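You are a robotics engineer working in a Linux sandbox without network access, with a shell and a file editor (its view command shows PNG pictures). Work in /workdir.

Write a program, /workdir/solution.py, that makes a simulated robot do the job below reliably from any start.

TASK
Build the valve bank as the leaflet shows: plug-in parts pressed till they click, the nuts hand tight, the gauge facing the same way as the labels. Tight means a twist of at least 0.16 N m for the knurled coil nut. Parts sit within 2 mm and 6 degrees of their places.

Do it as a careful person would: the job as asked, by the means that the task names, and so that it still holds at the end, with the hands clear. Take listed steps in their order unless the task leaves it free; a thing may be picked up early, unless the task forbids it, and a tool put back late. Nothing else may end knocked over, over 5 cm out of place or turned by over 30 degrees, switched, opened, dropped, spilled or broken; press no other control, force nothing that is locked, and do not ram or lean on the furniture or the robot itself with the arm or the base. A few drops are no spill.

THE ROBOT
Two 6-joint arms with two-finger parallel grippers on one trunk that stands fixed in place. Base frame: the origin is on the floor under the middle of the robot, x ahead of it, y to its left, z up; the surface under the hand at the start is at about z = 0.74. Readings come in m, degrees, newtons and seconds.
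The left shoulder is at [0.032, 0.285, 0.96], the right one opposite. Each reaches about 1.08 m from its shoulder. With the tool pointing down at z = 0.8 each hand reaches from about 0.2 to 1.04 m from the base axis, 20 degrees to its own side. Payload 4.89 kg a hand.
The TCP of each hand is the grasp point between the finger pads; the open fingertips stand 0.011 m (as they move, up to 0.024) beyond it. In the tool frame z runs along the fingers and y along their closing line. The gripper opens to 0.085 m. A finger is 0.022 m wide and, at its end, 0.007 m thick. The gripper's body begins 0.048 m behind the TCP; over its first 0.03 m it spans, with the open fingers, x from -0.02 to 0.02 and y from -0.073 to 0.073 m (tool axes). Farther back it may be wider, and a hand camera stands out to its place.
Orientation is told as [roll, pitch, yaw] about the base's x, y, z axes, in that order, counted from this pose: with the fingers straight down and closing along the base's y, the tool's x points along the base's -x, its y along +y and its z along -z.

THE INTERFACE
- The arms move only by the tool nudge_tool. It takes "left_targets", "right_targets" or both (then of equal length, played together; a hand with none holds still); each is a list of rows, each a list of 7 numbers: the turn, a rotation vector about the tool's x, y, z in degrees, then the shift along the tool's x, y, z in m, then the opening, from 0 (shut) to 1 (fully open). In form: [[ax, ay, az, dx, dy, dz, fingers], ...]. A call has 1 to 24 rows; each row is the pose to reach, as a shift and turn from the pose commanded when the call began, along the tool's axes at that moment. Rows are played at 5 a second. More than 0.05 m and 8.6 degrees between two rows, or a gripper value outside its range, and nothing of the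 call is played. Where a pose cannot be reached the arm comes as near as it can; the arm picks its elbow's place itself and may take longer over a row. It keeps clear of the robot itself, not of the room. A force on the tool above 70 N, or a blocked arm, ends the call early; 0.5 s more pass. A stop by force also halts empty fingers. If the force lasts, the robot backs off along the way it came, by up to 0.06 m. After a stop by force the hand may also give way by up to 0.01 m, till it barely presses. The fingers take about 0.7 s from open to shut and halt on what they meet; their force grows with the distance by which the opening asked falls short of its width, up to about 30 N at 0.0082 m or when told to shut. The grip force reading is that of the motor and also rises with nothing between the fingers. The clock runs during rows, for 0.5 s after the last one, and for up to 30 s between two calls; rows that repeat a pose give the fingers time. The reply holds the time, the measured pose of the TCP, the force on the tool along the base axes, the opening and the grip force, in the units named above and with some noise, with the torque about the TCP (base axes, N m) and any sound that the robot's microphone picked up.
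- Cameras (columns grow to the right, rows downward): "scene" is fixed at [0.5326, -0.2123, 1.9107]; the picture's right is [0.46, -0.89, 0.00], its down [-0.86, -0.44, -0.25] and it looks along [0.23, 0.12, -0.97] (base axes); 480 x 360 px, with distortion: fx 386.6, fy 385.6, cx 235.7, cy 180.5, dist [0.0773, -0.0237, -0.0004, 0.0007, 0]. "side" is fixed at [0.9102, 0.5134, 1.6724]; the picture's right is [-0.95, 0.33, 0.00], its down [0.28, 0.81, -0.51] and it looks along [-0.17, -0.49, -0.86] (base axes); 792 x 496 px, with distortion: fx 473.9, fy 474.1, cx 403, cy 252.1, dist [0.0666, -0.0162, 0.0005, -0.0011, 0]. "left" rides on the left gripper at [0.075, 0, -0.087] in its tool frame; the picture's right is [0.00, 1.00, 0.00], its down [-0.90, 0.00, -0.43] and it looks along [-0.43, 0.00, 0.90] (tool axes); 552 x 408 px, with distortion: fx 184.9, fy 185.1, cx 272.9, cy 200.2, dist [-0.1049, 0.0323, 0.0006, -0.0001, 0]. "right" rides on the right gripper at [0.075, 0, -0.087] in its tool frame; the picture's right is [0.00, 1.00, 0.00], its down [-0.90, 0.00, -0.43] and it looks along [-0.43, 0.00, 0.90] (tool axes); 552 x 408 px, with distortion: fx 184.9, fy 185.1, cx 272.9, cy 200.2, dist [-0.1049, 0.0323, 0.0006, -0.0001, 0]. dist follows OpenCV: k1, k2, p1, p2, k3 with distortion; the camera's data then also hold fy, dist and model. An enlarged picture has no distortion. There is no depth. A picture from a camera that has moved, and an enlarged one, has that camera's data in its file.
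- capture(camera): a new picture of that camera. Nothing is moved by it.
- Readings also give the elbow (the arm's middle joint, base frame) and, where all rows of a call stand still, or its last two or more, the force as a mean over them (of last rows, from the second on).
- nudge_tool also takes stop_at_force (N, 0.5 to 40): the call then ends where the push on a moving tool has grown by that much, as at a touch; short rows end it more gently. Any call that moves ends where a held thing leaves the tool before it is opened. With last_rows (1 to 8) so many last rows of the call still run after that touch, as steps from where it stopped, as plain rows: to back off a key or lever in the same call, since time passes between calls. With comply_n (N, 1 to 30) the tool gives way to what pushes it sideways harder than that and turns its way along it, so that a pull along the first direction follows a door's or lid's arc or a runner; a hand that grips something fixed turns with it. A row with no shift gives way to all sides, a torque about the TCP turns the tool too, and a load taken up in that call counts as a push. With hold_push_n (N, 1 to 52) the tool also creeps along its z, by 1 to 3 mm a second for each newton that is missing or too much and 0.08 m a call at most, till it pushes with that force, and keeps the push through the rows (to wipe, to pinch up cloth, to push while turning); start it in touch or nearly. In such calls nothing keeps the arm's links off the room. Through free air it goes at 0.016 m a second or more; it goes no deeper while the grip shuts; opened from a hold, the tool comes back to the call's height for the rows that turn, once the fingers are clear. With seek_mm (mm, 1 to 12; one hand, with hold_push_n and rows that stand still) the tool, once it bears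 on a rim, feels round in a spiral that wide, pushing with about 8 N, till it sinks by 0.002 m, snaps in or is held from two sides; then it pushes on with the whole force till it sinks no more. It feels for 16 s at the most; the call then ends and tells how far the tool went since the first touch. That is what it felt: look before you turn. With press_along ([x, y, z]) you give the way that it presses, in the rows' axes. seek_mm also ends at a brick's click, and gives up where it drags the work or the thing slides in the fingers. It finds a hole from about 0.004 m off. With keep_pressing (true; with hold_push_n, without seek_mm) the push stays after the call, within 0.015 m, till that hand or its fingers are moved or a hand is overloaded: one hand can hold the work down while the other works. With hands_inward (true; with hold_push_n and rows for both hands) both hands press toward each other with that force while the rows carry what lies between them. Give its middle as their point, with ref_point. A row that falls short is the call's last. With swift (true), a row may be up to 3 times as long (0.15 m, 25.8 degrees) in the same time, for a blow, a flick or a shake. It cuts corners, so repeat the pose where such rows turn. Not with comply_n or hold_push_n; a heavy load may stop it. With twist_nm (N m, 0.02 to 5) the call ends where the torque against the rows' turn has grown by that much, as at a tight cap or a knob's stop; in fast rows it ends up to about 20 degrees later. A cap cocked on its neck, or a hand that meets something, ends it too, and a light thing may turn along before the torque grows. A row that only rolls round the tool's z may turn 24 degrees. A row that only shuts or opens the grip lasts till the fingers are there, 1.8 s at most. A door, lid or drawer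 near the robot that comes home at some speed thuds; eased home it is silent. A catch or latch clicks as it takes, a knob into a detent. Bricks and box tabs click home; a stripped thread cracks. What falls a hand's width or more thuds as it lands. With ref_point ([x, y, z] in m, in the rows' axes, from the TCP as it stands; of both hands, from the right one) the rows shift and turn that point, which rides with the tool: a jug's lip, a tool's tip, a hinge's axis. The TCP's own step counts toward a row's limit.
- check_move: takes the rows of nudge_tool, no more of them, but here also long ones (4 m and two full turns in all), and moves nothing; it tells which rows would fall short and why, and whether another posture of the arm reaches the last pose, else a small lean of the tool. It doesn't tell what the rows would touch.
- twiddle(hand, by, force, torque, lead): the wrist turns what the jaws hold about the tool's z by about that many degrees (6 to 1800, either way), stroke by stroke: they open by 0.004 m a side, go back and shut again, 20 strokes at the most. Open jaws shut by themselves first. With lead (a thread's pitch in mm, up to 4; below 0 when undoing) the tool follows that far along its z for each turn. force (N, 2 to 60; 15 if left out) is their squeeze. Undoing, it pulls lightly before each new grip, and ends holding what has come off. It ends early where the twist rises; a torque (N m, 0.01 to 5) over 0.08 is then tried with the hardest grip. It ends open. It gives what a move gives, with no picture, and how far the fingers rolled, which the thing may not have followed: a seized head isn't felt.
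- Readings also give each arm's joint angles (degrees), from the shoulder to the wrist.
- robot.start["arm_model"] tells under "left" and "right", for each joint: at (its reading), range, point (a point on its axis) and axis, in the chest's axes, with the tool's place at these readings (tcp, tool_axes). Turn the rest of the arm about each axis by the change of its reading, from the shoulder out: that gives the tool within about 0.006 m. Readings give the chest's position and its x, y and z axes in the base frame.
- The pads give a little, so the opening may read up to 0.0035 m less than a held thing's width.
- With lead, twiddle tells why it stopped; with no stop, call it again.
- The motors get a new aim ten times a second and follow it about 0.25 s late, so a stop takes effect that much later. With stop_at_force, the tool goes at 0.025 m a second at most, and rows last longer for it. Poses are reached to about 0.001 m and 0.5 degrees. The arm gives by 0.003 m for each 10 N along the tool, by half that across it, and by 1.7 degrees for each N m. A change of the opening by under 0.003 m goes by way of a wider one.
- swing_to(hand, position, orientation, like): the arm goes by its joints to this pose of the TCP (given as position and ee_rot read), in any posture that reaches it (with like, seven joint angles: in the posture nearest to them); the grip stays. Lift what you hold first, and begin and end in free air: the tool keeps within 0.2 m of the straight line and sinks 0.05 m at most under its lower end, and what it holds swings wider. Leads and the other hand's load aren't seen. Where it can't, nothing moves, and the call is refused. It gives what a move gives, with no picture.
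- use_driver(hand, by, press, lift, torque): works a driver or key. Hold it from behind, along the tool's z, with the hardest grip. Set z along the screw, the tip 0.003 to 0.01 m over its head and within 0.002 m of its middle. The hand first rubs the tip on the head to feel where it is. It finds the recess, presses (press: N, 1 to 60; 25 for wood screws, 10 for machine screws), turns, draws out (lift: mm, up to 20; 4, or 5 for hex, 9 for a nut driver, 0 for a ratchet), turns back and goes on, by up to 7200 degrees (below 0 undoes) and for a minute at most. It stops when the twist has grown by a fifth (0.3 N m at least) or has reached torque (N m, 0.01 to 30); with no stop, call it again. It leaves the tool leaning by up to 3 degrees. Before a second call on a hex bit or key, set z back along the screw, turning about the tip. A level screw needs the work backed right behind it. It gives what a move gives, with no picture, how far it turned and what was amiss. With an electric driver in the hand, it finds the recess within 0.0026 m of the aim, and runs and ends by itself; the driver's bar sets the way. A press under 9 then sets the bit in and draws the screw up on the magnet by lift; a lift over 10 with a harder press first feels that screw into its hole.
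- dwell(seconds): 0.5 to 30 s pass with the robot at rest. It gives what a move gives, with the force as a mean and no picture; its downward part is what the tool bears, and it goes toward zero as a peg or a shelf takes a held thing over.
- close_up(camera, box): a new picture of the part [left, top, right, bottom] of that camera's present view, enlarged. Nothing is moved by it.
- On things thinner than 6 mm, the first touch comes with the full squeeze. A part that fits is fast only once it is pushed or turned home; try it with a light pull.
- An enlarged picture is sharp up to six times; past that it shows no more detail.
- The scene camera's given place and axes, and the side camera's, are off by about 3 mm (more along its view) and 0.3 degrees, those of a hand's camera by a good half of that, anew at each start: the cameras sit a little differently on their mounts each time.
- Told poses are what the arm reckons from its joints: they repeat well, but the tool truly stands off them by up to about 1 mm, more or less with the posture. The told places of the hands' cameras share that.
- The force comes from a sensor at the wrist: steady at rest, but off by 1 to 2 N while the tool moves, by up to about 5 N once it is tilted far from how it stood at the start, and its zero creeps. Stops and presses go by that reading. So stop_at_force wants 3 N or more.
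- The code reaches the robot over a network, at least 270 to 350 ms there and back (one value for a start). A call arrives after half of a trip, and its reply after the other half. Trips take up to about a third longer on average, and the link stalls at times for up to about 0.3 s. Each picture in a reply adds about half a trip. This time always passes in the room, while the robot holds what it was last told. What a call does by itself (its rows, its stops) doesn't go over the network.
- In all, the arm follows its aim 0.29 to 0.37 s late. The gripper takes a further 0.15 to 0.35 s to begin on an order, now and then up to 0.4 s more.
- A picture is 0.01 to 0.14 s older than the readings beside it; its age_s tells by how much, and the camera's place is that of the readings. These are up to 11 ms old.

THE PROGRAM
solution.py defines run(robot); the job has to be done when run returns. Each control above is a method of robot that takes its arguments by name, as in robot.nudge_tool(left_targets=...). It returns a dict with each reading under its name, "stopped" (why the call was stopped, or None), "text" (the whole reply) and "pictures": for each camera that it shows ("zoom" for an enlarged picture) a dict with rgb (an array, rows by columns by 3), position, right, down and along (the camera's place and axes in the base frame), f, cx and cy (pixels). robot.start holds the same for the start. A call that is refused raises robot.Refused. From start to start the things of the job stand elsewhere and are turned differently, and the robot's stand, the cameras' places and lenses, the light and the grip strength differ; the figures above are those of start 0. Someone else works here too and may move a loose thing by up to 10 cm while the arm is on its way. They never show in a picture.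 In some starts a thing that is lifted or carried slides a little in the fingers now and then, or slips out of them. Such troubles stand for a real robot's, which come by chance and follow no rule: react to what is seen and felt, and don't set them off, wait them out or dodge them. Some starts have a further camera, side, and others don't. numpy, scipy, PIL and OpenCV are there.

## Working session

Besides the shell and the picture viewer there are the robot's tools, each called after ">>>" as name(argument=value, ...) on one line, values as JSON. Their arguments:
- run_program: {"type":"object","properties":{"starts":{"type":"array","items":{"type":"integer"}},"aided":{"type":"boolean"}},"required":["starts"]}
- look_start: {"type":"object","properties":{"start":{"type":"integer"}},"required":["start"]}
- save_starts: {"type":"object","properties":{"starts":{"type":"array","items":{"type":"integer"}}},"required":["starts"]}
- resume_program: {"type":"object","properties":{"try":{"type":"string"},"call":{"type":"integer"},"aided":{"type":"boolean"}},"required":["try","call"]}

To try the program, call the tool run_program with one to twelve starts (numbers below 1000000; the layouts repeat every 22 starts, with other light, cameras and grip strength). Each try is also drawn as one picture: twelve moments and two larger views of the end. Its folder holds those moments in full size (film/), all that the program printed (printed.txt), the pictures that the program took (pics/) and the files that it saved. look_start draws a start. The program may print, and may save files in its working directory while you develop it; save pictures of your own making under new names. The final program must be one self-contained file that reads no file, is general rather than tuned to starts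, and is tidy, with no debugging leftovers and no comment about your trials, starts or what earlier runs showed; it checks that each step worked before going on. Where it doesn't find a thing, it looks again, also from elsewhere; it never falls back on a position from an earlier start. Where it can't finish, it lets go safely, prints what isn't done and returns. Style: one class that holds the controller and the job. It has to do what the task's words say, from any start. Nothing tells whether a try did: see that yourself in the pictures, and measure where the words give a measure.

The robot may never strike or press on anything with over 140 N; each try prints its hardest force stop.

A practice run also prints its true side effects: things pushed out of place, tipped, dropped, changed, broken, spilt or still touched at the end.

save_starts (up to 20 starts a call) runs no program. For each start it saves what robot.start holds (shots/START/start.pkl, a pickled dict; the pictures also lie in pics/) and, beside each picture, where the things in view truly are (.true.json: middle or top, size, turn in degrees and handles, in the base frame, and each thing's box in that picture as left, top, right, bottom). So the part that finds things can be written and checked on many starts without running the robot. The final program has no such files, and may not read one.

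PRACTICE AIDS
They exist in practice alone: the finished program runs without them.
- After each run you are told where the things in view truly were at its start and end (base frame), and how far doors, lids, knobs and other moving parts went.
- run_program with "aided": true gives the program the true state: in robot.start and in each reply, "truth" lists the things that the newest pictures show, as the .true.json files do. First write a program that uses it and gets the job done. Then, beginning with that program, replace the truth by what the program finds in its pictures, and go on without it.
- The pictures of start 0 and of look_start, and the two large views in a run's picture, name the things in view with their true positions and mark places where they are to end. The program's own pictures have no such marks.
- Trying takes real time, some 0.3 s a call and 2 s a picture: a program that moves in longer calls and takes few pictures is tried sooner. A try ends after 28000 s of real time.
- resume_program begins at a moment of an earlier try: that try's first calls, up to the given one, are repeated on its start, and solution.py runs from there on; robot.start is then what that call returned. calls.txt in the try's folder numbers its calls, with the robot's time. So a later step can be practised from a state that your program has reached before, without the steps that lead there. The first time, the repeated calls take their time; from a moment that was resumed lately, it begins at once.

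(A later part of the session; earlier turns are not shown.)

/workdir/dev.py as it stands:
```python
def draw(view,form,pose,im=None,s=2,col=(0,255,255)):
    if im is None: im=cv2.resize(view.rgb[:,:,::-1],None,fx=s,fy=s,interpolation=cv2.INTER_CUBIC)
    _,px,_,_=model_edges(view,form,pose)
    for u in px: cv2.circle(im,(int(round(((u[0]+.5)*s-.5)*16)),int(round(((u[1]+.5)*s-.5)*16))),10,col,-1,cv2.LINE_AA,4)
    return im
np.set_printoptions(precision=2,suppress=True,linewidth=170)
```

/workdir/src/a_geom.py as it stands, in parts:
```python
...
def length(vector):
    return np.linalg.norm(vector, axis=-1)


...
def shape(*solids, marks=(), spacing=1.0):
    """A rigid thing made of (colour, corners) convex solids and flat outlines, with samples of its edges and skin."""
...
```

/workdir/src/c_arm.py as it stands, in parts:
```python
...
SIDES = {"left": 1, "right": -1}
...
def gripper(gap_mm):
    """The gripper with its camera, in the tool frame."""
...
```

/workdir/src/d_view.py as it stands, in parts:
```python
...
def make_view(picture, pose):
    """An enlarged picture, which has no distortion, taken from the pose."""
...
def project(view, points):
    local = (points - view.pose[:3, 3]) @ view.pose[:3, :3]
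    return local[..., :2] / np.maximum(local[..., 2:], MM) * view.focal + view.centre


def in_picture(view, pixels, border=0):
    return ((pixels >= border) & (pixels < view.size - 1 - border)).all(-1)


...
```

>>> run_program(starts=[11,12,13,14,15,16,17,18,19,20,21])

```text
start 11: the program ran to its end; ended at 42 s after 28 calls; force stops 0; side effects: none; picture: runs/014_start11/film.png
truly, at the start (base frame, m): valve gasket middle [0.757, -0.117, 0.758], turned -112.0 degrees; valve gasket middle [0.737, -0.169, 0.758], turned -112.0 degrees; valve gasket middle [0.716, -0.221, 0.758], turned -112.0 degrees; valve gasket middle [0.695, -0.273, 0.758], turned -112.0 degrees; solenoid coil middle [0.909, 0.205, 0.755], turned -53.0 degrees; solenoid coil middle [0.661, 0.24, 0.755], turned -45.0 degrees; solenoid coil middle [0.719, 0.157, 0.755], turned -137.0 degrees; plug-in valve middle [0.75, 0.26, 0.773], turned 177.0 degrees; plug-in valve middle [0.781, 0.157, 0.773], turned 11.0 degrees; plug-in valve middle [0.755, 0.356, 0.773], turned -37.0 degrees; knurled coil nut middle [0.868, 0.282, 0.746], turned -40.0 degrees; knurled coil nut middle [0.98, 0.314, 0.746], turned 5.0 degrees; knurled coil nut middle [1.008, 0.244, 0.746], turned -76.0 degrees; blanking block middle [0.842, -0.641, 0.748], turned -15.0 degrees; manifold gauge middle [0.746, -0.403, 0.751], turned 88.0 degrees; supply coupling middle [0.683, -0.448, 0.758], turned 99.0 degrees
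truly, at the end (base frame, m): valve gasket middle [0.757, -0.117, 0.758], turned -112.0 degrees; valve gasket middle [0.737, -0.169, 0.758], turned -112.0 degrees; valve gasket middle [0.716, -0.221, 0.758], turned -112.0 degrees; valve gasket middle [0.695, -0.273, 0.758], turned -112.0 degrees; solenoid coil middle [0.909, 0.205, 0.755], turned -53.0 degrees; solenoid coil middle [0.661, 0.24, 0.755], turned -45.0 degrees; solenoid coil middle [0.719, 0.157, 0.755], turned -137.0 degrees; plug-in valve middle [0.75, 0.26, 0.773], turned 177.0 degrees; plug-in valve middle [0.781, 0.157, 0.773], turned 11.0 degrees; plug-in valve middle [0.755, 0.356, 0.773], turned -37.0 degrees; knurled coil nut middle [0.868, 0.282, 0.746], turned -40.0 degrees; knurled coil nut middle [0.98, 0.314, 0.746], turned 5.0 degrees; knurled coil nut middle [1.008, 0.244, 0.746], turned -76.0 degrees; blanking block middle [0.842, -0.641, 0.748], turned -15.0 degrees; manifold gauge middle [0.746, -0.403, 0.751], turned 88.0 degrees; supply coupling middle [0.683, -0.448, 0.758], turned 99.0 degrees
calib 0.80645134620605 [ 1.64 -0.52  0.68] [ 0.98 -0.71 -0.22]
calib 0.8384701063295408 [-0.02  0.58  0.25] [ 1.25 -0.2   0.26]
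grip 22.4

start 12: the program ran to its end; ended at 48 s after 28 calls; force stops 0; side effects: none; picture: runs/014_start12/film.png
truly, at the start (base frame, m): valve gasket middle [0.711, -0.101, 0.758], turned -92.0 degrees; valve gasket middle [0.709, -0.157, 0.758], turned -92.0 degrees; valve gasket middle [0.707, -0.213, 0.758], turned -92.0 degrees; valve gasket middle [0.706, -0.269, 0.758], turned -92.0 degrees; solenoid coil middle [0.647, 0.291, 0.755], turned -109.0 degrees; solenoid coil middle [0.953, -0.106, 0.755], turned 69.0 degrees; solenoid coil middle [0.67, 0.01, 0.755], turned -5.0 degrees; plug-in valve middle [0.989, 0.029, 0.773], turned 79.0 degrees; plug-in valve middle [0.767, 0.328, 0.773], turned 141.0 degrees; plug-in valve middle [1.055, 0.179, 0.773], turned -78.0 degrees; knurled coil nut middle [0.746, -0.04, 0.746], turned -83.0 degrees; knurled coil nut middle [0.63, -0.266, 0.746], turned 143.0 degrees; knurled coil nut middle [0.701, 0.097, 0.746], turned 164.0 degrees; blanking block middle [0.66, -0.539, 0.748], turned -1.0 degrees; manifold gauge middle [0.775, -0.64, 0.751], turned 77.0 degrees; supply coupling middle [0.743, -0.332, 0.758], turned -150.0 degrees
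truly, at the end (base frame, m): valve gasket middle [0.711, -0.101, 0.758], turned -92.0 degrees; valve gasket middle [0.709, -0.157, 0.758], turned -92.0 degrees; valve gasket middle [0.707, -0.213, 0.758], turned -92.0 degrees; valve gasket middle [0.706, -0.269, 0.758], turned -92.0 degrees; solenoid coil middle [0.647, 0.291, 0.755], turned -109.0 degrees; solenoid coil middle [0.953, -0.106, 0.755], turned 69.0 degrees; solenoid coil middle [0.67, 0.01, 0.755], turned -5.0 degrees; plug-in valve middle [0.989, 0.029, 0.773], turned 79.0 degrees; plug-in valve middle [0.767, 0.328, 0.773], turned 141.0 degrees; plug-in valve middle [1.055, 0.179, 0.773], turned -78.0 degrees; knurled coil nut middle [0.746, -0.04, 0.746], turned -83.0 degrees; knurled coil nut middle [0.63, -0.266, 0.746], turned 143.0 degrees; knurled coil nut middle [0.701, 0.097, 0.746], turned 164.0 degrees; blanking block middle [0.66, -0.539, 0.748], turned -1.0 degrees; manifold gauge middle [0.775, -0.64, 0.751], turned 77.0 degrees; supply coupling middle [0.743, -0.332, 0.758], turned -150.0 degrees
calib 0.8140800018675155 [-0.28  0.28  0.28] [ 0.79  0.63 -0.19]
calib 0.8145527117461776 [ 1.03  0.85 -1.37] [0.88 1.01 0.31]
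grip 16.0

start 13: the program ran to its end; ended at 43 s after 28 calls; force stops 0; side effects: none; picture: runs/014_start13/film.png
truly, at the start (base frame, m): valve gasket middle [0.721, -0.093, 0.758], turned -96.0 degrees; valve gasket middle [0.715, -0.148, 0.758], turned -96.0 degrees; valve gasket middle [0.709, -0.204, 0.758], turned -96.0 degrees; valve gasket middle [0.703, -0.26, 0.758], turned -96.0 degrees; solenoid coil middle [0.928, 0.282, 0.755], turned 99.0 degrees; solenoid coil middle [0.871, 0.089, 0.755], turned 27.0 degrees; solenoid coil middle [0.719, 0.26, 0.755], turned 12.0 degrees; plug-in valve middle [0.858, 0.191, 0.773], turned -58.0 degrees; plug-in valve middle [0.641, -0.009, 0.773], turned 177.0 degrees; plug-in valve middle [0.774, 0.103, 0.773], turned -164.0 degrees; knurled coil nut middle [0.698, 0.073, 0.746], turned 129.0 degrees; knurled coil nut middle [0.779, 0.187, 0.746], turned 178.0 degrees; knurled coil nut middle [0.615, -0.212, 0.746], turned -100.0 degrees; blanking block middle [0.747, -0.359, 0.748], turned 145.0 degrees; manifold gauge middle [0.712, -0.481, 0.751], turned 2.0 degrees; supply coupling middle [0.688, -0.617, 0.758], turned -72.0 degrees
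truly, at the end (base frame, m): valve gasket middle [0.721, -0.093, 0.758], turned -96.0 degrees; valve gasket middle [0.715, -0.148, 0.758], turned -96.0 degrees; valve gasket middle [0.709, -0.204, 0.758], turned -96.0 degrees; valve gasket middle [0.703, -0.26, 0.758], turned -96.0 degrees; solenoid coil middle [0.928, 0.282, 0.755], turned 99.0 degrees; solenoid coil middle [0.871, 0.089, 0.755], turned 27.0 degrees; solenoid coil middle [0.719, 0.26, 0.755], turned 12.0 degrees; plug-in valve middle [0.858, 0.191, 0.773], turned -58.0 degrees; plug-in valve middle [0.641, -0.009, 0.773], turned 177.0 degrees; plug-in valve middle [0.774, 0.103, 0.773], turned -164.0 degrees; knurled coil nut middle [0.698, 0.073, 0.746], turned 129.0 degrees; knurled coil nut middle [0.779, 0.187, 0.746], turned 178.0 degrees; knurled coil nut middle [0.615, -0.212, 0.746], turned -100.0 degrees; blanking block middle [0.747, -0.359, 0.748], turned 145.0 degrees; manifold gauge middle [0.712, -0.481, 0.751], turned 2.0 degrees; supply coupling middle [0.688, -0.617, 0.758], turned -72.0 degrees
calib 0.7951700096984001 [ 2.21 -1.12 -0.71] [ 0.23 -1.02 -0.06]
calib 0.8240676727217154 [ 1.03 -0.48  1.01] [ 0.81 -0.75  0.44]
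grip 16.7

start 14: the program ran to its end; ended at 44 s after 28 calls; force stops 0; side effects: none; picture: runs/014_start14/film.png
truly, at the start (base frame, m): valve gasket middle [0.681, -0.128, 0.758], turned -88.0 degrees; valve gasket middle [0.683, -0.184, 0.758], turned -88.0 degrees; valve gasket middle [0.685, -0.24, 0.758], turned -88.0 degrees; valve gasket middle [0.687, -0.296, 0.758], turned -88.0 degrees; solenoid coil middle [0.614, 0.253, 0.755], turned 126.0 degrees; solenoid coil middle [0.691, 0.086, 0.755], turned 119.0 degrees; solenoid coil middle [0.766, -0.24, 0.755], turned -135.0 degrees; plug-in valve middle [0.762, 0.082, 0.773], turned 171.0 degrees; plug-in valve middle [0.972, -0.178, 0.773], turned 51.0 degrees; plug-in valve middle [0.861, 0.274, 0.773], turned -115.0 degrees; knurled coil nut middle [1.032, 0.207, 0.746], turned -24.0 degrees; knurled coil nut middle [0.894, 0.129, 0.746], turned 62.0 degrees; knurled coil nut middle [0.64, 0.029, 0.746], turned 53.0 degrees; blanking block middle [0.645, -0.398, 0.748], turned 156.0 degrees; manifold gauge middle [0.947, -0.318, 0.751], turned 98.0 degrees; supply coupling middle [1.03, -0.359, 0.758], turned 175.0 degrees
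truly, at the end (base frame, m): valve gasket middle [0.681, -0.128, 0.758], turned -88.0 degrees; valve gasket middle [0.683, -0.184, 0.758], turned -88.0 degrees; valve gasket middle [0.685, -0.24, 0.758], turned -88.0 degrees; valve gasket middle [0.687, -0.296, 0.758], turned -88.0 degrees; solenoid coil middle [0.614, 0.253, 0.755], turned 126.0 degrees; solenoid coil middle [0.691, 0.086, 0.755], turned 119.0 degrees; solenoid coil middle [0.766, -0.24, 0.755], turned -135.0 degrees; plug-in valve middle [0.762, 0.082, 0.773], turned 171.0 degrees; plug-in valve middle [0.972, -0.178, 0.773], turned 51.0 degrees; plug-in valve middle [0.861, 0.274, 0.773], turned -115.0 degrees; knurled coil nut middle [1.032, 0.207, 0.746], turned -24.0 degrees; knurled coil nut middle [0.894, 0.129, 0.746], turned 62.0 degrees; knurled coil nut middle [0.64, 0.029, 0.746], turned 53.0 degrees; blanking block middle [0.645, -0.398, 0.748], turned 156.0 degrees; manifold gauge middle [0.947, -0.318, 0.751], turned 98.0 degrees; supply coupling middle [1.03, -0.359, 0.758], turned 175.0 degrees
calib 0.771136609642919 [ 1.48  1.65 -2.22] [-0.34  1.19 -0.42]
calib 0.7896889635706682 [-0.74 -0.15  0.4 ] [-0.84  1.17  0.58]
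grip 22.9

start 15: the program ran to its end; ended at 45 s after 28 calls; force stops 0; side effects: none; picture: runs/014_start15/film.png
truly, at the start (base frame, m): valve gasket middle [0.694, -0.205, 0.758], turned -97.0 degrees; valve gasket middle [0.687, -0.261, 0.758], turned -97.0 degrees; valve gasket middle [0.68, -0.317, 0.758], turned -97.0 degrees; valve gasket middle [0.673, -0.372, 0.758], turned -97.0 degrees; solenoid coil middle [0.698, -0.024, 0.755], turned 81.0 degrees; solenoid coil middle [0.724, -0.137, 0.755], turned -51.0 degrees; solenoid coil middle [0.981, -0.131, 0.755], turned 14.0 degrees; plug-in valve middle [0.852, 0.189, 0.773], turned -50.0 degrees; plug-in valve middle [0.979, -0.006, 0.773], turned 85.0 degrees; plug-in valve middle [0.658, 0.267, 0.773], turned -44.0 degrees; knurled coil nut middle [1.004, 0.274, 0.746], turned -130.0 degrees; knurled coil nut middle [0.758, -0.039, 0.746], turned 29.0 degrees; knurled coil nut middle [0.637, 0.033, 0.746], turned -117.0 degrees; blanking block middle [0.652, -0.484, 0.748], turned 0.0 degrees; manifold gauge middle [0.995, -0.353, 0.751], turned -102.0 degrees; supply coupling middle [0.774, -0.177, 0.758], turned 163.0 degrees
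truly, at the end (base frame, m): valve gasket middle [0.694, -0.205, 0.758], turned -97.0 degrees; valve gasket middle [0.687, -0.261, 0.758], turned -97.0 degrees; valve gasket middle [0.68, -0.317, 0.758], turned -97.0 degrees; valve gasket middle [0.673, -0.372, 0.758], turned -97.0 degrees; solenoid coil middle [0.698, -0.024, 0.755], turned 81.0 degrees; solenoid coil middle [0.724, -0.137, 0.755], turned -51.0 degrees; solenoid coil middle [0.981, -0.131, 0.755], turned 14.0 degrees; plug-in valve middle [0.852, 0.189, 0.773], turned -50.0 degrees; plug-in valve middle [0.979, -0.006, 0.773], turned 85.0 degrees; plug-in valve middle [0.658, 0.267, 0.773], turned -44.0 degrees; knurled coil nut middle [1.004, 0.274, 0.746], turned -130.0 degrees; knurled coil nut middle [0.758, -0.039, 0.746], turned 29.0 degrees; knurled coil nut middle [0.637, 0.033, 0.746], turned -117.0 degrees; blanking block middle [0.652, -0.484, 0.748], turned 0.0 degrees; manifold gauge middle [0.995, -0.353, 0.751], turned -102.0 degrees; supply coupling middle [0.774, -0.177, 0.758], turned 163.0 degrees
calib 0.8398854926424729 [ 0.88 -0.36  0.97] [-1.16 -0.43 -0.45]
calib 0.8068188063688092 [ 0.69 -0.05  1.68] [-1.1  -0.79  0.43]
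grip 24.7

start 16: the program ran to its end; ended at 49 s after 28 calls; force stops 0; side effects: none; picture: runs/014_start16/film.png
truly, at the start (base frame, m): valve gasket middle [0.672, -0.085, 0.758], turned -73.0 degrees; valve gasket middle [0.689, -0.138, 0.758], turned -73.0 degrees; valve gasket middle [0.706, -0.192, 0.758], turned -73.0 degrees; valve gasket middle [0.722, -0.245, 0.758], turned -73.0 degrees; solenoid coil middle [0.682, 0.071, 0.755], turned 90.0 degrees; solenoid coil middle [0.632, 0.161, 0.755], turned -91.0 degrees; solenoid coil middle [0.759, 0.123, 0.755], turned 90.0 degrees; plug-in valve middle [0.752, 0.238, 0.773], turned -123.0 degrees; plug-in valve middle [0.987, 0.158, 0.773], turned 82.0 degrees; plug-in valve middle [0.971, 0.038, 0.773], turned -23.0 degrees; knurled coil nut middle [0.769, -0.016, 0.746], turned -154.0 degrees; knurled coil nut middle [1.071, 0.12, 0.746], turned 15.0 degrees; knurled coil nut middle [0.636, 0.271, 0.746], turned 157.0 degrees; blanking block middle [1.08, -0.479, 0.748], turned -67.0 degrees; manifold gauge middle [0.971, -0.368, 0.751], turned -19.0 degrees; supply coupling middle [0.946, -0.177, 0.758], turned -135.0 degrees
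truly, at the end (base frame, m): valve gasket middle [0.672, -0.085, 0.758], turned -73.0 degrees; valve gasket middle [0.689, -0.138, 0.758], turned -73.0 degrees; valve gasket middle [0.706, -0.192, 0.758], turned -73.0 degrees; valve gasket middle [0.722, -0.245, 0.758], turned -73.0 degrees; solenoid coil middle [0.682, 0.071, 0.755], turned 90.0 degrees; solenoid coil middle [0.632, 0.161, 0.755], turned -91.0 degrees; solenoid coil middle [0.759, 0.123, 0.755], turned 90.0 degrees; plug-in valve middle [0.752, 0.238, 0.773], turned -123.0 degrees; plug-in valve middle [0.987, 0.158, 0.773], turned 82.0 degrees; plug-in valve middle [0.971, 0.038, 0.773], turned -23.0 degrees; knurled coil nut middle [0.769, -0.016, 0.746], turned -154.0 degrees; knurled coil nut middle [1.071, 0.12, 0.746], turned 15.0 degrees; knurled coil nut middle [0.636, 0.271, 0.746], turned 157.0 degrees; blanking block middle [1.08, -0.479, 0.748], turned -67.0 degrees; manifold gauge middle [0.971, -0.368, 0.751], turned -19.0 degrees; supply coupling middle [0.946, -0.177, 0.758], turned -135.0 degrees
calib 0.8181212232497015 [ 1.04 -0.55 -3.43] [ 0.64  0.82 -0.13]
calib 0.7988849743681835 [-2.41  0.39 -1.48] [0.51 0.7  0.42]
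grip 34.2

start 17: the program ran to its end; ended at 44 s after 28 calls; force stops 0; side effects: none; picture: runs/014_start17/film.png
truly, at the start (base frame, m): valve gasket middle [0.652, -0.086, 0.758], turned -81.0 degrees; valve gasket middle [0.66, -0.141, 0.758], turned -81.0 degrees; valve gasket middle [0.669, -0.197, 0.758], turned -81.0 degrees; valve gasket middle [0.678, -0.252, 0.758], turned -81.0 degrees; solenoid coil middle [0.651, 0.15, 0.755], turned -144.0 degrees; solenoid coil middle [0.712, 0.212, 0.755], turned -45.0 degrees; solenoid coil middle [0.788, 0.335, 0.755], turned 126.0 degrees; plug-in valve middle [0.977, -0.175, 0.773], turned -15.0 degrees; plug-in valve middle [0.868, 0.235, 0.773], turned 46.0 degrees; plug-in valve middle [1.041, 0.196, 0.773], turned -32.0 degrees; knurled coil nut middle [0.797, 0.073, 0.746], turned 53.0 degrees; knurled coil nut middle [0.749, -0.01, 0.746], turned -166.0 degrees; knurled coil nut middle [0.674, -0.016, 0.746], turned -175.0 degrees; blanking block middle [0.661, -0.493, 0.748], turned 140.0 degrees; manifold gauge middle [0.996, -0.393, 0.751], turned 26.0 degrees; supply coupling middle [0.689, -0.435, 0.758], turned 9.0 degrees
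truly, at the end (base frame, m): valve gasket middle [0.652, -0.086, 0.758], turned -81.0 degrees; valve gasket middle [0.66, -0.141, 0.758], turned -81.0 degrees; valve gasket middle [0.669, -0.197, 0.758], turned -81.0 degrees; valve gasket middle [0.678, -0.252, 0.758], turned -81.0 degrees; solenoid coil middle [0.651, 0.15, 0.755], turned -144.0 degrees; solenoid coil middle [0.712, 0.212, 0.755], turned -45.0 degrees; solenoid coil middle [0.788, 0.335, 0.755], turned 126.0 degrees; plug-in valve middle [0.977, -0.175, 0.773], turned -15.0 degrees; plug-in valve middle [0.868, 0.235, 0.773], turned 46.0 degrees; plug-in valve middle [1.041, 0.196, 0.773], turned -32.0 degrees; knurled coil nut middle [0.797, 0.073, 0.746], turned 53.0 degrees; knurled coil nut middle [0.749, -0.01, 0.746], turned -166.0 degrees; knurled coil nut middle [0.674, -0.016, 0.746], turned -175.0 degrees; blanking block middle [0.661, -0.493, 0.748], turned 140.0 degrees; manifold gauge middle [0.996, -0.393, 0.751], turned 26.0 degrees; supply coupling middle [0.689, -0.435, 0.758], turned 9.0 degrees
calib 0.7604881485283733 [-2.07  0.75 -3.29] [ 0.5   0.97 -0.4 ]
calib 0.7757024667000435 [-0.49  2.33  4.46] [0.02 0.99 0.5 ]
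grip 30.7

start 18: the program ran to its end; ended at 42 s after 28 calls; force stops 0; side effects: none; picture: runs/014_start18/film.png
truly, at the start (base frame, m): valve gasket middle [0.69, -0.136, 0.758], turned -90.0 degrees; valve gasket middle [0.69, -0.192, 0.758], turned -90.0 degrees; valve gasket middle [0.69, -0.248, 0.758], turned -90.0 degrees; valve gasket middle [0.69, -0.304, 0.758], turned -90.0 degrees; solenoid coil middle [0.69, 0.022, 0.755], turned -131.0 degrees; solenoid coil middle [0.746, 0.026, 0.755], turned -173.0 degrees; solenoid coil middle [0.805, 0.138, 0.755], turned 71.0 degrees; plug-in valve middle [0.684, 0.178, 0.773], turned -89.0 degrees; plug-in valve middle [1.036, 0.063, 0.773], turned 38.0 degrees; plug-in valve middle [0.883, 0.212, 0.773], turned 11.0 degrees; knurled coil nut middle [0.65, -0.05, 0.746], turned -157.0 degrees; knurled coil nut middle [0.714, -0.065, 0.746], turned 64.0 degrees; knurled coil nut middle [0.668, 0.103, 0.746], turned -107.0 degrees; blanking block middle [0.985, -0.298, 0.748], turned 95.0 degrees; manifold gauge middle [0.967, -0.195, 0.751], turned -27.0 degrees; supply coupling middle [0.662, -0.407, 0.758], turned -44.0 degrees
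truly, at the end (base frame, m): valve gasket middle [0.69, -0.136, 0.758], turned -90.0 degrees; valve gasket middle [0.69, -0.192, 0.758], turned -90.0 degrees; valve gasket middle [0.69, -0.248, 0.758], turned -90.0 degrees; valve gasket middle [0.69, -0.304, 0.758], turned -90.0 degrees; solenoid coil middle [0.69, 0.022, 0.755], turned -131.0 degrees; solenoid coil middle [0.746, 0.026, 0.755], turned -173.0 degrees; solenoid coil middle [0.805, 0.138, 0.755], turned 71.0 degrees; plug-in valve middle [0.684, 0.178, 0.773], turned -89.0 degrees; plug-in valve middle [1.036, 0.063, 0.773], turned 38.0 degrees; plug-in valve middle [0.883, 0.212, 0.773], turned 11.0 degrees; knurled coil nut middle [0.65, -0.05, 0.746], turned -157.0 degrees; knurled coil nut middle [0.714, -0.065, 0.746], turned 64.0 degrees; knurled coil nut middle [0.668, 0.103, 0.746], turned -107.0 degrees; blanking block middle [0.985, -0.298, 0.748], turned 95.0 degrees; manifold gauge middle [0.967, -0.195, 0.751], turned -27.0 degrees; supply coupling middle [0.662, -0.407, 0.758], turned -44.0 degrees
calib 0.7964361466880876 [0.27 1.02 1.1 ] [-0.7  -0.95 -0.11]
calib 0.7744450904280888 [-0.12  1.55  0.88] [-0.22 -1.15  0.07]
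grip 28.6

start 19: the program ran to its end; ended at 46 s after 28 calls; force stops 0; side effects: none; picture: runs/014_start19/film.png
truly, at the start (base frame, m): valve gasket middle [0.722, -0.081, 0.758], turned -91.0 degrees; valve gasket middle [0.721, -0.137, 0.758], turned -91.0 degrees; valve gasket middle [0.721, -0.193, 0.758], turned -91.0 degrees; valve gasket middle [0.72, -0.249, 0.758], turned -91.0 degrees; solenoid coil middle [0.73, 0.147, 0.755], turned -94.0 degrees; solenoid coil middle [0.889, 0.313, 0.755], turned -124.0 degrees; solenoid coil middle [0.821, -0.18, 0.755], turned -98.0 degrees; plug-in valve middle [1.025, 0.279, 0.773], turned 142.0 degrees; plug-in valve middle [1.067, 0.125, 0.773], turned 85.0 degrees; plug-in valve middle [0.929, 0.065, 0.773], turned 42.0 degrees; knurled coil nut middle [0.789, 0.228, 0.746], turned 27.0 degrees; knurled coil nut middle [0.746, 0.079, 0.746], turned -116.0 degrees; knurled coil nut middle [0.707, 0.227, 0.746], turned 63.0 degrees; blanking block middle [0.777, -0.634, 0.748], turned 110.0 degrees; manifold gauge middle [1.029, -0.344, 0.751], turned 115.0 degrees; supply coupling middle [0.795, -0.341, 0.758], turned 41.0 degrees
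truly, at the end (base frame, m): valve gasket middle [0.722, -0.081, 0.758], turned -91.0 degrees; valve gasket middle [0.721, -0.137, 0.758], turned -91.0 degrees; valve gasket middle [0.721, -0.193, 0.758], turned -91.0 degrees; valve gasket middle [0.72, -0.249, 0.758], turned -91.0 degrees; solenoid coil middle [0.73, 0.147, 0.755], turned -94.0 degrees; solenoid coil middle [0.889, 0.313, 0.755], turned -124.0 degrees; solenoid coil middle [0.821, -0.18, 0.755], turned -98.0 degrees; plug-in valve middle [1.025, 0.279, 0.773], turned 142.0 degrees; plug-in valve middle [1.067, 0.125, 0.773], turned 85.0 degrees; plug-in valve middle [0.929, 0.065, 0.773], turned 42.0 degrees; knurled coil nut middle [0.789, 0.228, 0.746], turned 27.0 degrees; knurled coil nut middle [0.746, 0.079, 0.746], turned -116.0 degrees; knurled coil nut middle [0.707, 0.227, 0.746], turned 63.0 degrees; blanking block middle [0.777, -0.634, 0.748], turned 110.0 degrees; manifold gauge middle [1.029, -0.344, 0.751], turned 115.0 degrees; supply coupling middle [0.795, -0.341, 0.758], turned 41.0 degrees
calib 0.8091957908836642 [0.73 1.29 1.82] [ 1.2 -0.4  0. ]
calib 0.8065211124775813 [ 1.23 -1.25  0.51] [1.16 0.04 0.68]
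grip 23.2

start 20: the program ran to its end; ended at 42 s after 28 calls; force stops 0; side effects: none; picture: runs/014_start20/film.png
truly, at the start (base frame, m): valve gasket middle [0.671, 0.011, 0.758], turned -89.0 degrees; valve gasket middle [0.673, -0.045, 0.758], turned -89.0 degrees; valve gasket middle [0.674, -0.101, 0.758], turned -89.0 degrees; valve gasket middle [0.675, -0.157, 0.758], turned -89.0 degrees; solenoid coil middle [0.7, 0.116, 0.755], turned -116.0 degrees; solenoid coil middle [0.749, -0.019, 0.755], turned -124.0 degrees; solenoid coil middle [0.822, 0.106, 0.755], turned 84.0 degrees; plug-in valve middle [0.876, 0.242, 0.773], turned 131.0 degrees; plug-in valve middle [0.984, 0.017, 0.773], turned -26.0 degrees; plug-in valve middle [0.643, 0.267, 0.773], turned 8.0 degrees; knurled coil nut middle [1.033, 0.241, 0.746], turned -130.0 degrees; knurled coil nut middle [0.61, 0.139, 0.746], turned -110.0 degrees; knurled coil nut middle [0.706, 0.209, 0.746], turned -55.0 degrees; blanking block middle [0.657, -0.318, 0.748], turned -53.0 degrees; manifold gauge middle [0.981, -0.252, 0.751], turned -124.0 degrees; supply coupling middle [0.963, -0.364, 0.758], turned 153.0 degrees
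truly, at the end (base frame, m): valve gasket middle [0.671, 0.011, 0.758], turned -89.0 degrees; valve gasket middle [0.673, -0.045, 0.758], turned -89.0 degrees; valve gasket middle [0.674, -0.101, 0.758], turned -89.0 degrees; valve gasket middle [0.675, -0.157, 0.758], turned -89.0 degrees; solenoid coil middle [0.7, 0.116, 0.755], turned -116.0 degrees; solenoid coil middle [0.749, -0.019, 0.755], turned -124.0 degrees; solenoid coil middle [0.822, 0.106, 0.755], turned 84.0 degrees; plug-in valve middle [0.876, 0.242, 0.773], turned 131.0 degrees; plug-in valve middle [0.984, 0.017, 0.773], turned -26.0 degrees; plug-in valve middle [0.643, 0.267, 0.773], turned 8.0 degrees; knurled coil nut middle [1.033, 0.241, 0.746], turned -130.0 degrees; knurled coil nut middle [0.61, 0.139, 0.746], turned -110.0 degrees; knurled coil nut middle [0.706, 0.209, 0.746], turned -55.0 degrees; blanking block middle [0.657, -0.318, 0.748], turned -53.0 degrees; manifold gauge middle [0.981, -0.252, 0.751], turned -124.0 degrees; supply coupling middle [0.963, -0.364, 0.758], turned 153.0 degrees
calib 0.7945993259452575 [-0.33  0.17  1.15] [ 0.89  0.25 -0.49]
calib 0.8055904876795221 [ 1.06  1.37 -0.13] [1.05 0.66 0.07]
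grip 32.0

start 21: the program ran to its end; ended at 49 s after 28 calls; force stops 0; side effects: none; picture: runs/014_start21/film.png
truly, at the start (base frame, m): valve gasket middle [0.682, -0.108, 0.758], turned -94.0 degrees; valve gasket middle [0.678, -0.164, 0.758], turned -94.0 degrees; valve gasket middle [0.674, -0.22, 0.758], turned -94.0 degrees; valve gasket middle [0.67, -0.276, 0.758], turned -94.0 degrees; solenoid coil middle [0.842, 0.206, 0.755], turned -172.0 degrees; solenoid coil middle [0.634, 0.002, 0.755], turned 146.0 degrees; solenoid coil middle [0.939, 0.308, 0.755], turned 94.0 degrees; plug-in valve middle [0.961, 0.046, 0.773], turned -17.0 degrees; plug-in valve middle [0.626, 0.209, 0.773], turned -29.0 degrees; plug-in valve middle [0.988, -0.11, 0.773], turned 33.0 degrees; knurled coil nut middle [0.728, -0.002, 0.746], turned 143.0 degrees; knurled coil nut middle [0.687, 0.348, 0.746], turned -112.0 degrees; knurled coil nut middle [0.702, 0.131, 0.746], turned -22.0 degrees; blanking block middle [0.994, -0.497, 0.748], turned 26.0 degrees; manifold gauge middle [0.973, -0.233, 0.751], turned 171.0 degrees; supply coupling middle [0.676, -0.503, 0.758], turned -65.0 degrees
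truly, at the end (base frame, m): valve gasket middle [0.682, -0.108, 0.758], turned -94.0 degrees; valve gasket middle [0.678, -0.164, 0.758], turned -94.0 degrees; valve gasket middle [0.674, -0.22, 0.758], turned -94.0 degrees; valve gasket middle [0.67, -0.276, 0.758], turned -94.0 degrees; solenoid coil middle [0.842, 0.206, 0.755], turned -172.0 degrees; solenoid coil middle [0.634, 0.002, 0.755], turned 146.0 degrees; solenoid coil middle [0.939, 0.308, 0.755], turned 94.0 degrees; plug-in valve middle [0.961, 0.046, 0.773], turned -17.0 degrees; plug-in valve middle [0.626, 0.209, 0.773], turned -29.0 degrees; plug-in valve middle [0.988, -0.11, 0.773], turned 33.0 degrees; knurled coil nut middle [0.728, -0.002, 0.746], turned 143.0 degrees; knurled coil nut middle [0.687, 0.348, 0.746], turned -112.0 degrees; knurled coil nut middle [0.702, 0.131, 0.746], turned -22.0 degrees; blanking block middle [0.994, -0.497, 0.748], turned 26.0 degrees; manifold gauge middle [0.973, -0.233, 0.751], turned 171.0 degrees; supply coupling middle [0.676, -0.503, 0.758], turned -65.0 degrees
calib 0.8101575857691676 [-0.07 -0.75  2.77] [ 0.35  1.38 -0.25]
calib 0.8199985250043458 [-0.3   0.03  1.81] [-0.29  1.5   0.31]
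grip 35.9
```

```bash
cd /workdir && cat > lib.py <<'E'
import glob,pickle,sys,time,os
for f in sorted(glob.glob('/workdir/src/[a-f]_*.py')): exec(compile(open(f).read(),f,'exec'))
exec(open('/workdir/dev.py').read())
from util import truth
def survey(i):
    out=[]
    for d in pickle.load(open(glob.glob(f'/workdir/runs/01[34]_start{i}/survey.pkl')[0],'rb')):
        v=make_view(d['pic'],d['pose']); v.tool=d['tool']; v.hand=d['hand']; v.blockers=[(gripper(85),d['tool'])]; out.append(v)
    return out
def tile(ims,cols,path='/workdir/v.png',w=None):
    ims=list(ims)
    if w: ims=[cv2.resize(i,(w,int(w*i.shape[0]/i.shape[1])),interpolation=cv2.INTER_AREA) for i in ims]
    ims=[cv2.resize(i,ims[0].shape[1::-1]) for i in ims]
    while len(ims)%cols: ims.append(ims[0]*0)
    cv2.imwrite(path,np.vstack([np.hstack(ims[i:i+cols]) for i in range(0,len(ims),cols)]))
E
python3 - <<'E'
from lib import *
vs=survey(3); print(vs[0].rgb.shape,vs[0].focal,vs[0].centre,vs[0].eye)
tile([v.rgb[:,:,::-1] for v in vs],4,w=480)
E
```

```text
(411, 552, 3) [343.2 343.2] [275.6 317.9] [0.67 0.08 1.06]
```

View /workdir/v.png

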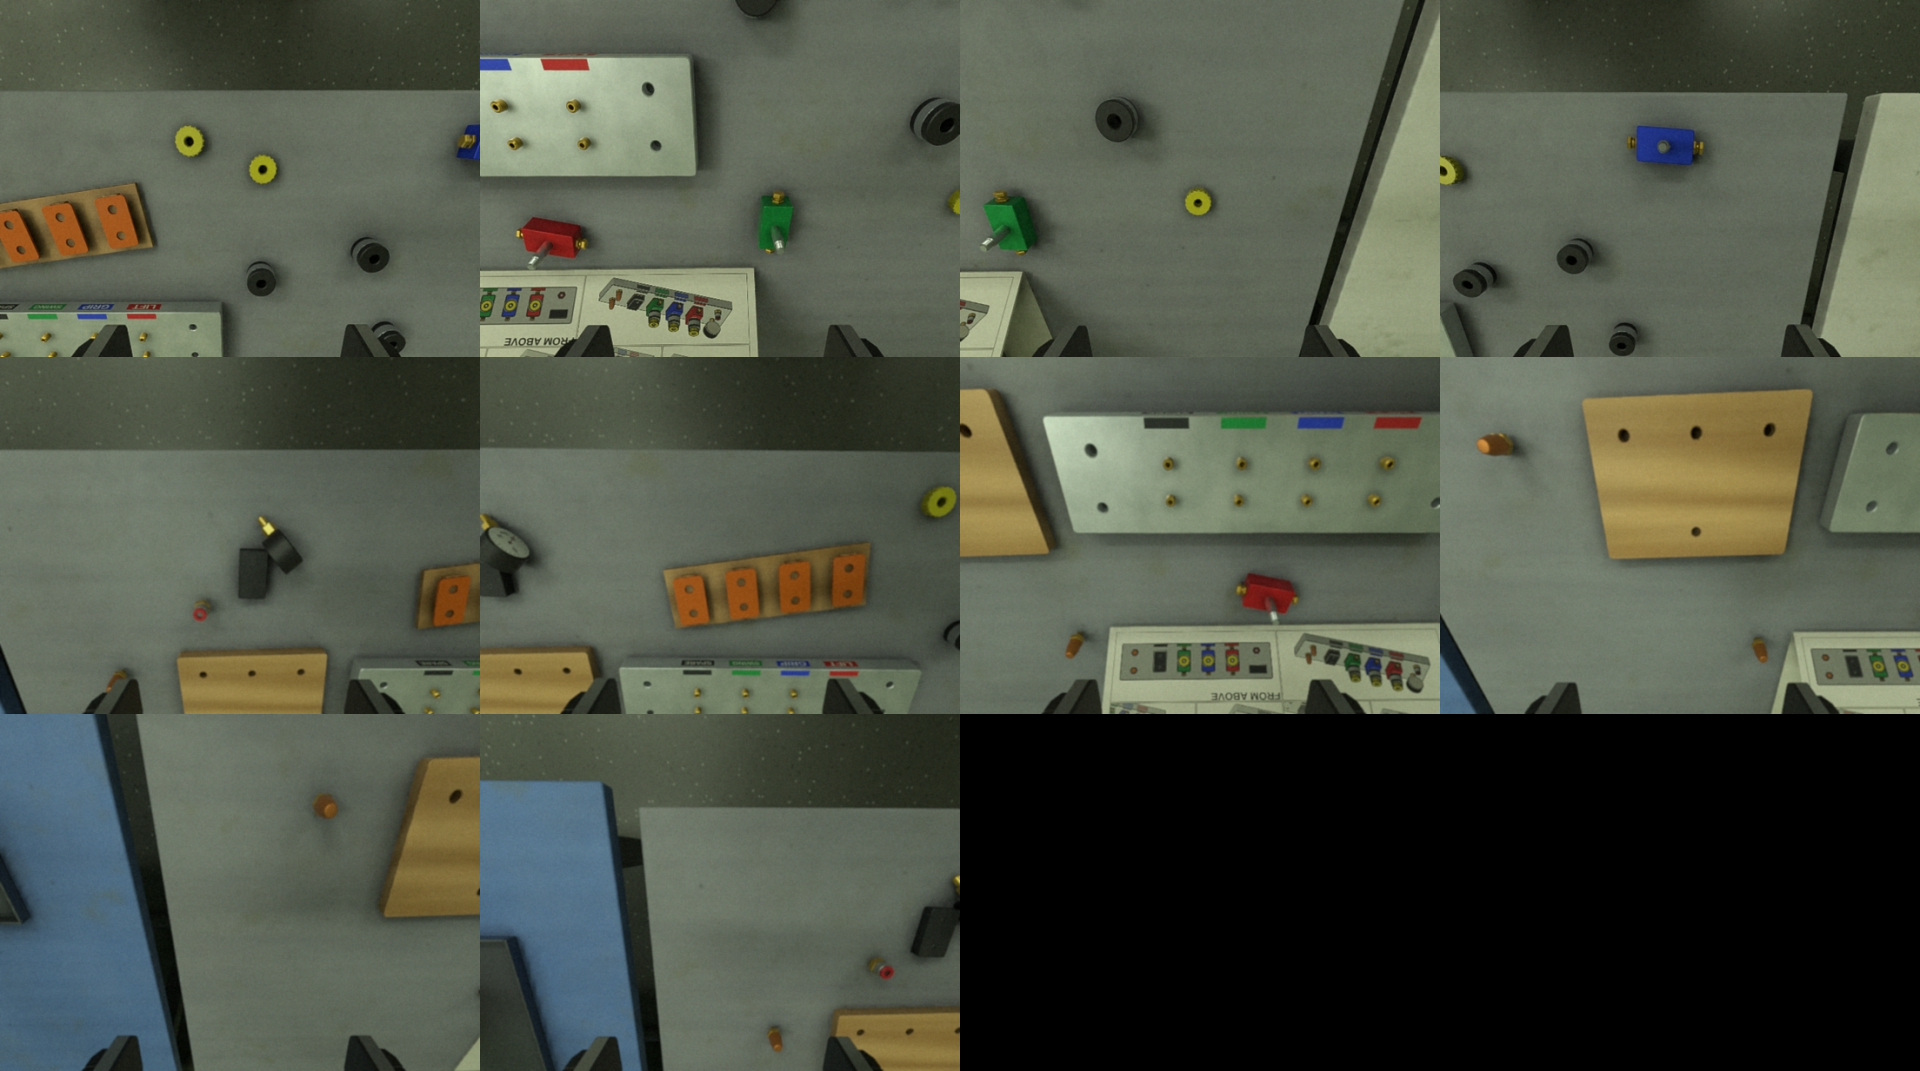

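```bash
cd /workdir && cat >> lib.py <<'E'
def ortho_of(vs,z=0.74,res=0.002,get=lambda v:v.rgb):
    xs=np.arange(1.25,0.5,-res); ys=np.arange(0.62,-0.92,-res)
    P=np.stack([*np.meshgrid(xs,ys,indexing='ij'),np.full((len(xs),len(ys)),z)],-1)
    best=np.full(P.shape[:2],9.); out=np.zeros(P.shape,np.uint8)
    for v in vs:
        px=project(v,P); ok=in_picture(v,px)&(px[...,1]<v.size[1]-45); d=np.where(ok,length((P-v.eye)[...,:2]),9)
        im=cv2.remap(get(v),px.astype(np.float32),None,cv2.INTER_LINEAR); m=d<best; out[m]=im[m]; best=np.minimum(best,d)
    return out
E
python3 - <<'E'
from lib import *
ims=[]
for i in range(22):
    im=ortho_of(survey(i))[:,:,::-1].copy(); cv2.putText(im,str(i),(5,30),0,1,(0,255,255),2); ims.append(im)
tile(ims,4,w=490)
E
```

```text
(no output)
```

View /workdir/v.png

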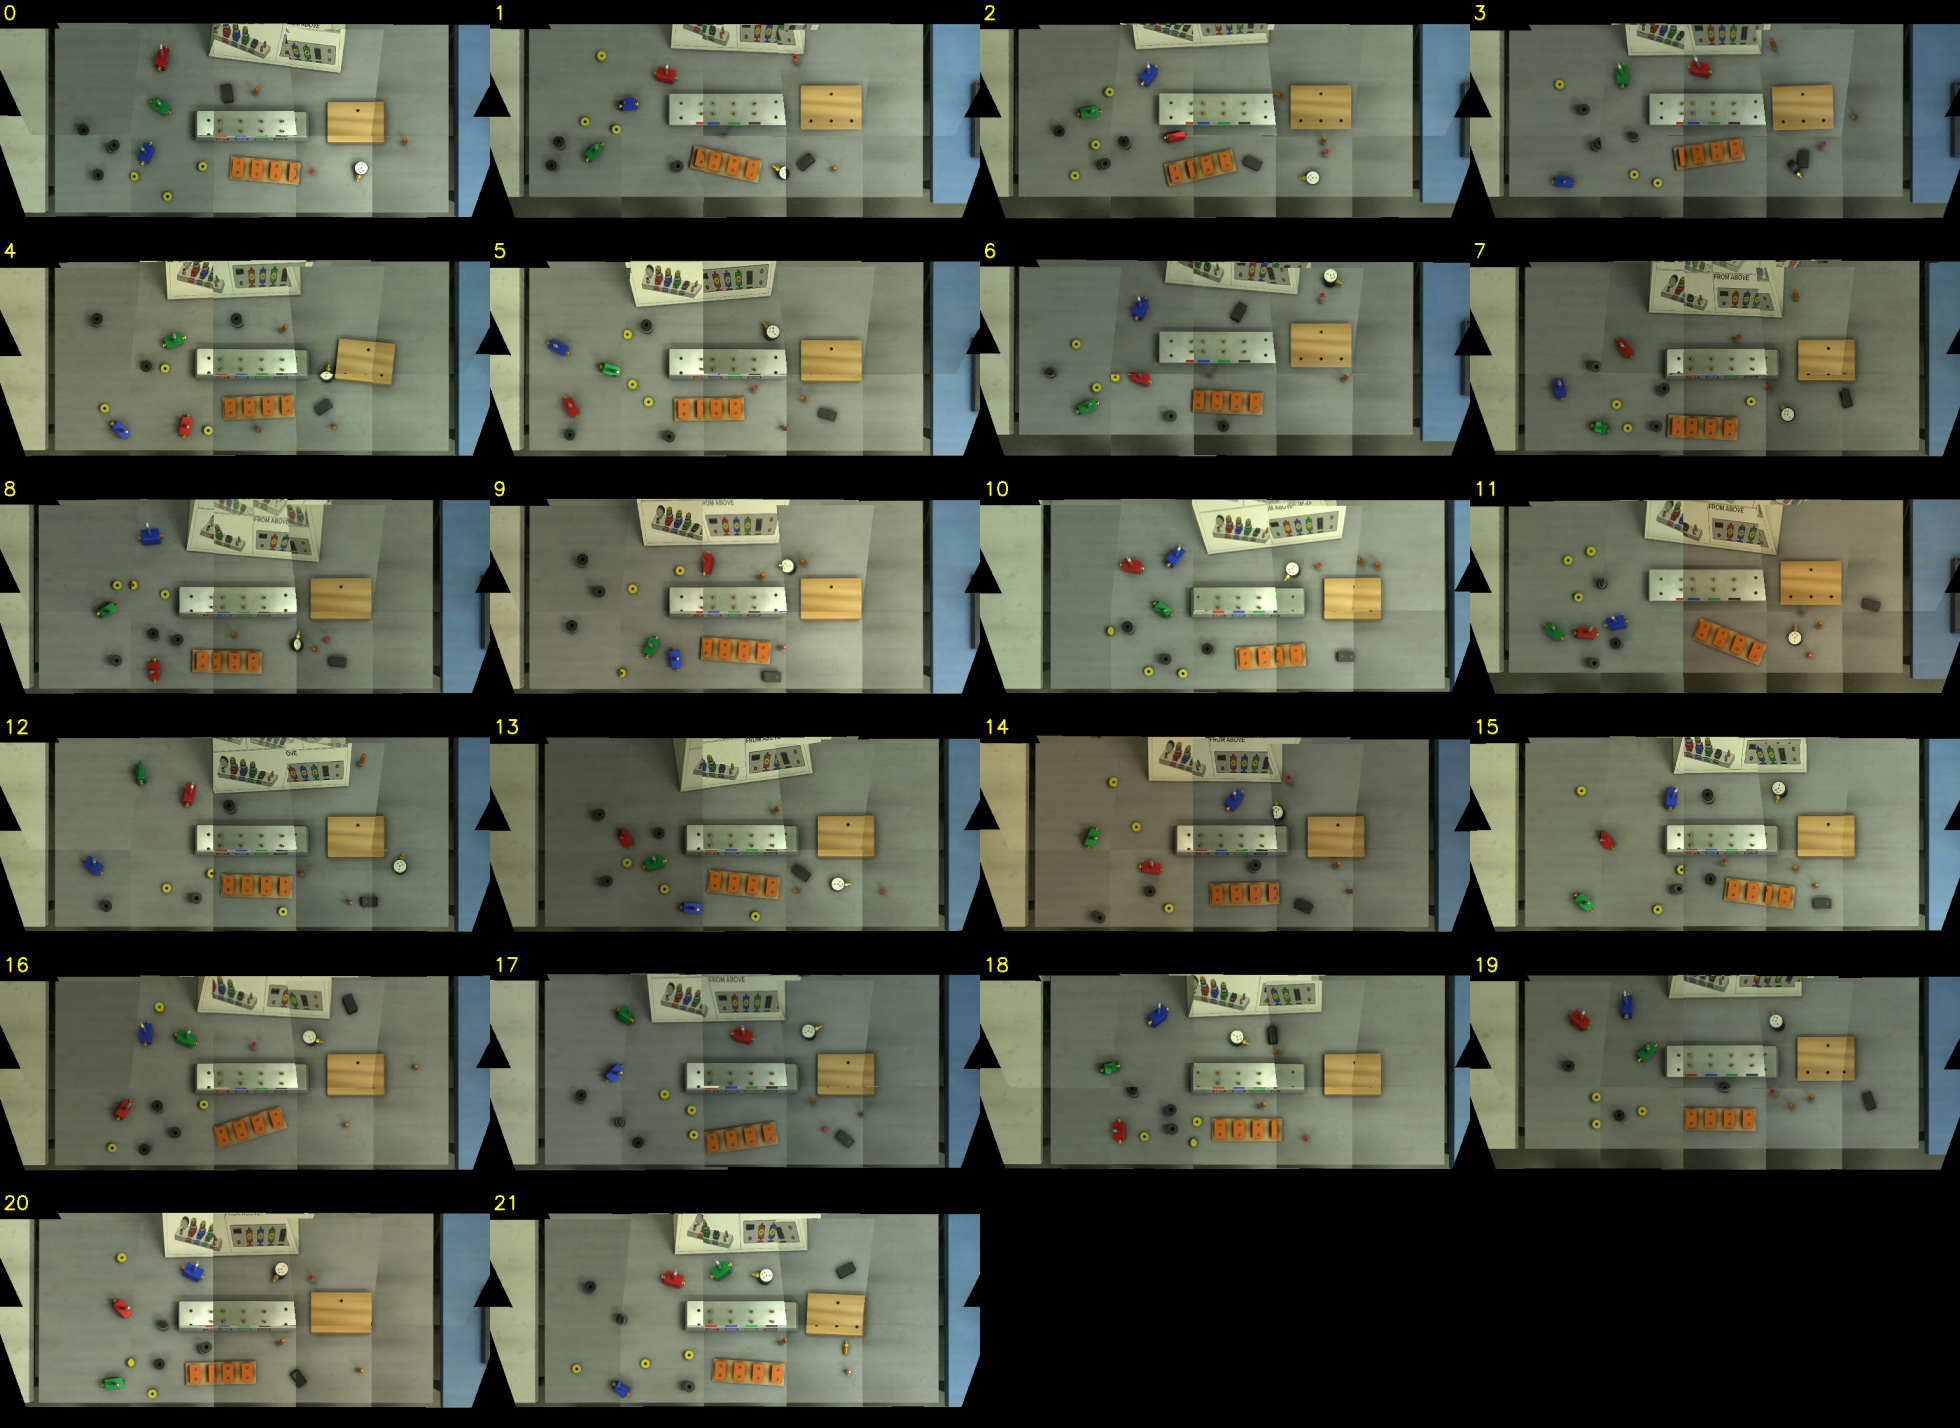

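```bash
cd /workdir && python3 - <<'E'
from lib import *
H=np.zeros((180,128)); C=np.zeros((180,128,3)); H2=np.zeros((180,128))
for i in range(22):
    vs=survey(i)
    for hand in SIDES:
        mine=[v for v in vs if v.hand==hand]
        meds=np.array([np.median(v.rgb[120:330].reshape(-1,3),0) for v in mine])
        white=np.median(meds/meds.mean(1,keepdims=True),0)
        if i<8: print(i,hand,white,meds.mean(1))
        for v in mine[:4]:
            im=cv2.GaussianBlur(v.rgb.astype(np.float32),(0,0),1)/white.astype(np.float32)
            g=length(np.gradient(im.mean(2))[0][...,None])+np.abs(np.gradient(im.mean(2))[1])
            hsv=cv2.cvtColor(im/255,cv2.COLOR_RGB2HSV); ok=(g<4)&(hsv[...,2]>0.15)
            h=((hsv[...,0][ok]+20)%360/2).astype(int).clip(0,179); s=(hsv[...,1][ok]*127).astype(int)
            np.add.at(H,(h,s),1); np.add.at(C,(h,s),im[ok])
im=(C/np.maximum(H,1)[...,None]); im=im/np.maximum(im.max(2,keepdims=True),1)*np.clip(np.log10(H+1)/3.5,0,1)[...,None]*255
im=cv2.resize(im.transpose(1,0,2)[::-1,:,::-1].astype(np.uint8),None,fx=10,fy=6,interpolation=cv2.INTER_NEAREST)
for h in range(-20,340,10): cv2.putText(im,str(h),((h+20)*5,15),0,0.45,(255,255,255),1); cv2.line(im,((h+20)*5,20),((h+20)*5,768),(60,60,60),1)
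for s in np.arange(0.1,1,0.1): cv2.putText(im,'%.1f'%s,(1750,int(768-s*762)),0,0.5,(255,255,255),1); cv2.line(im,(0,int(768-s*762)),(1740,int(768-s*762)),(60,60,60),1)
cv2.imwrite('v.png',im)
E
```

```text
0 left [0.97 1.09 0.94] [103.33  99.67  94.33 112.33]
0 right [1.01 1.08 0.91] [149.67 119.   114.33 136.67 124.   133.67]
1 left [1.   1.08 0.92] [111.   107.33 103.33 103.  ]
1 right [1.01 1.09 0.91] [137.67 120.67 120.   135.33 140.   135.33]
2 left [1.01 1.09 0.9 ] [100.67 109.    97.   102.  ]
2 right [1.   1.09 0.91] [118.33 108.67 120.67 114.   124.33 114.  ]
3 left [1.   1.08 0.92] [100.    96.67  97.33  97.67]
3 right [1.   1.09 0.92] [ 98.67  89.33 103.33 109.33  94.67  97.33]
4 left [1.05 1.08 0.87] [113.   113.67 106.   115.67]
4 right [1.   1.1  0.89] [125.33 100.33 117.33 118.   113.   128.33]
5 left [1.02 1.08 0.89] [129.   126.33 120.67 125.33]
5 right [1.03 1.09 0.88] [133.33 130.67 110.67 131.   116.67 138.33]
6 left [0.99 1.08 0.93] [118.33  91.67 102.   110.33]
6 right [1.01 1.1  0.91] [127.    98.   107.33 118.33 106.33 113.67]
7 left [1.02 1.08 0.9 ] [92.   83.   92.33 94.  ]
7 right [1.05 1.09 0.86] [ 87.33  84.33  90.33 104.33  96.33 101.67]
```

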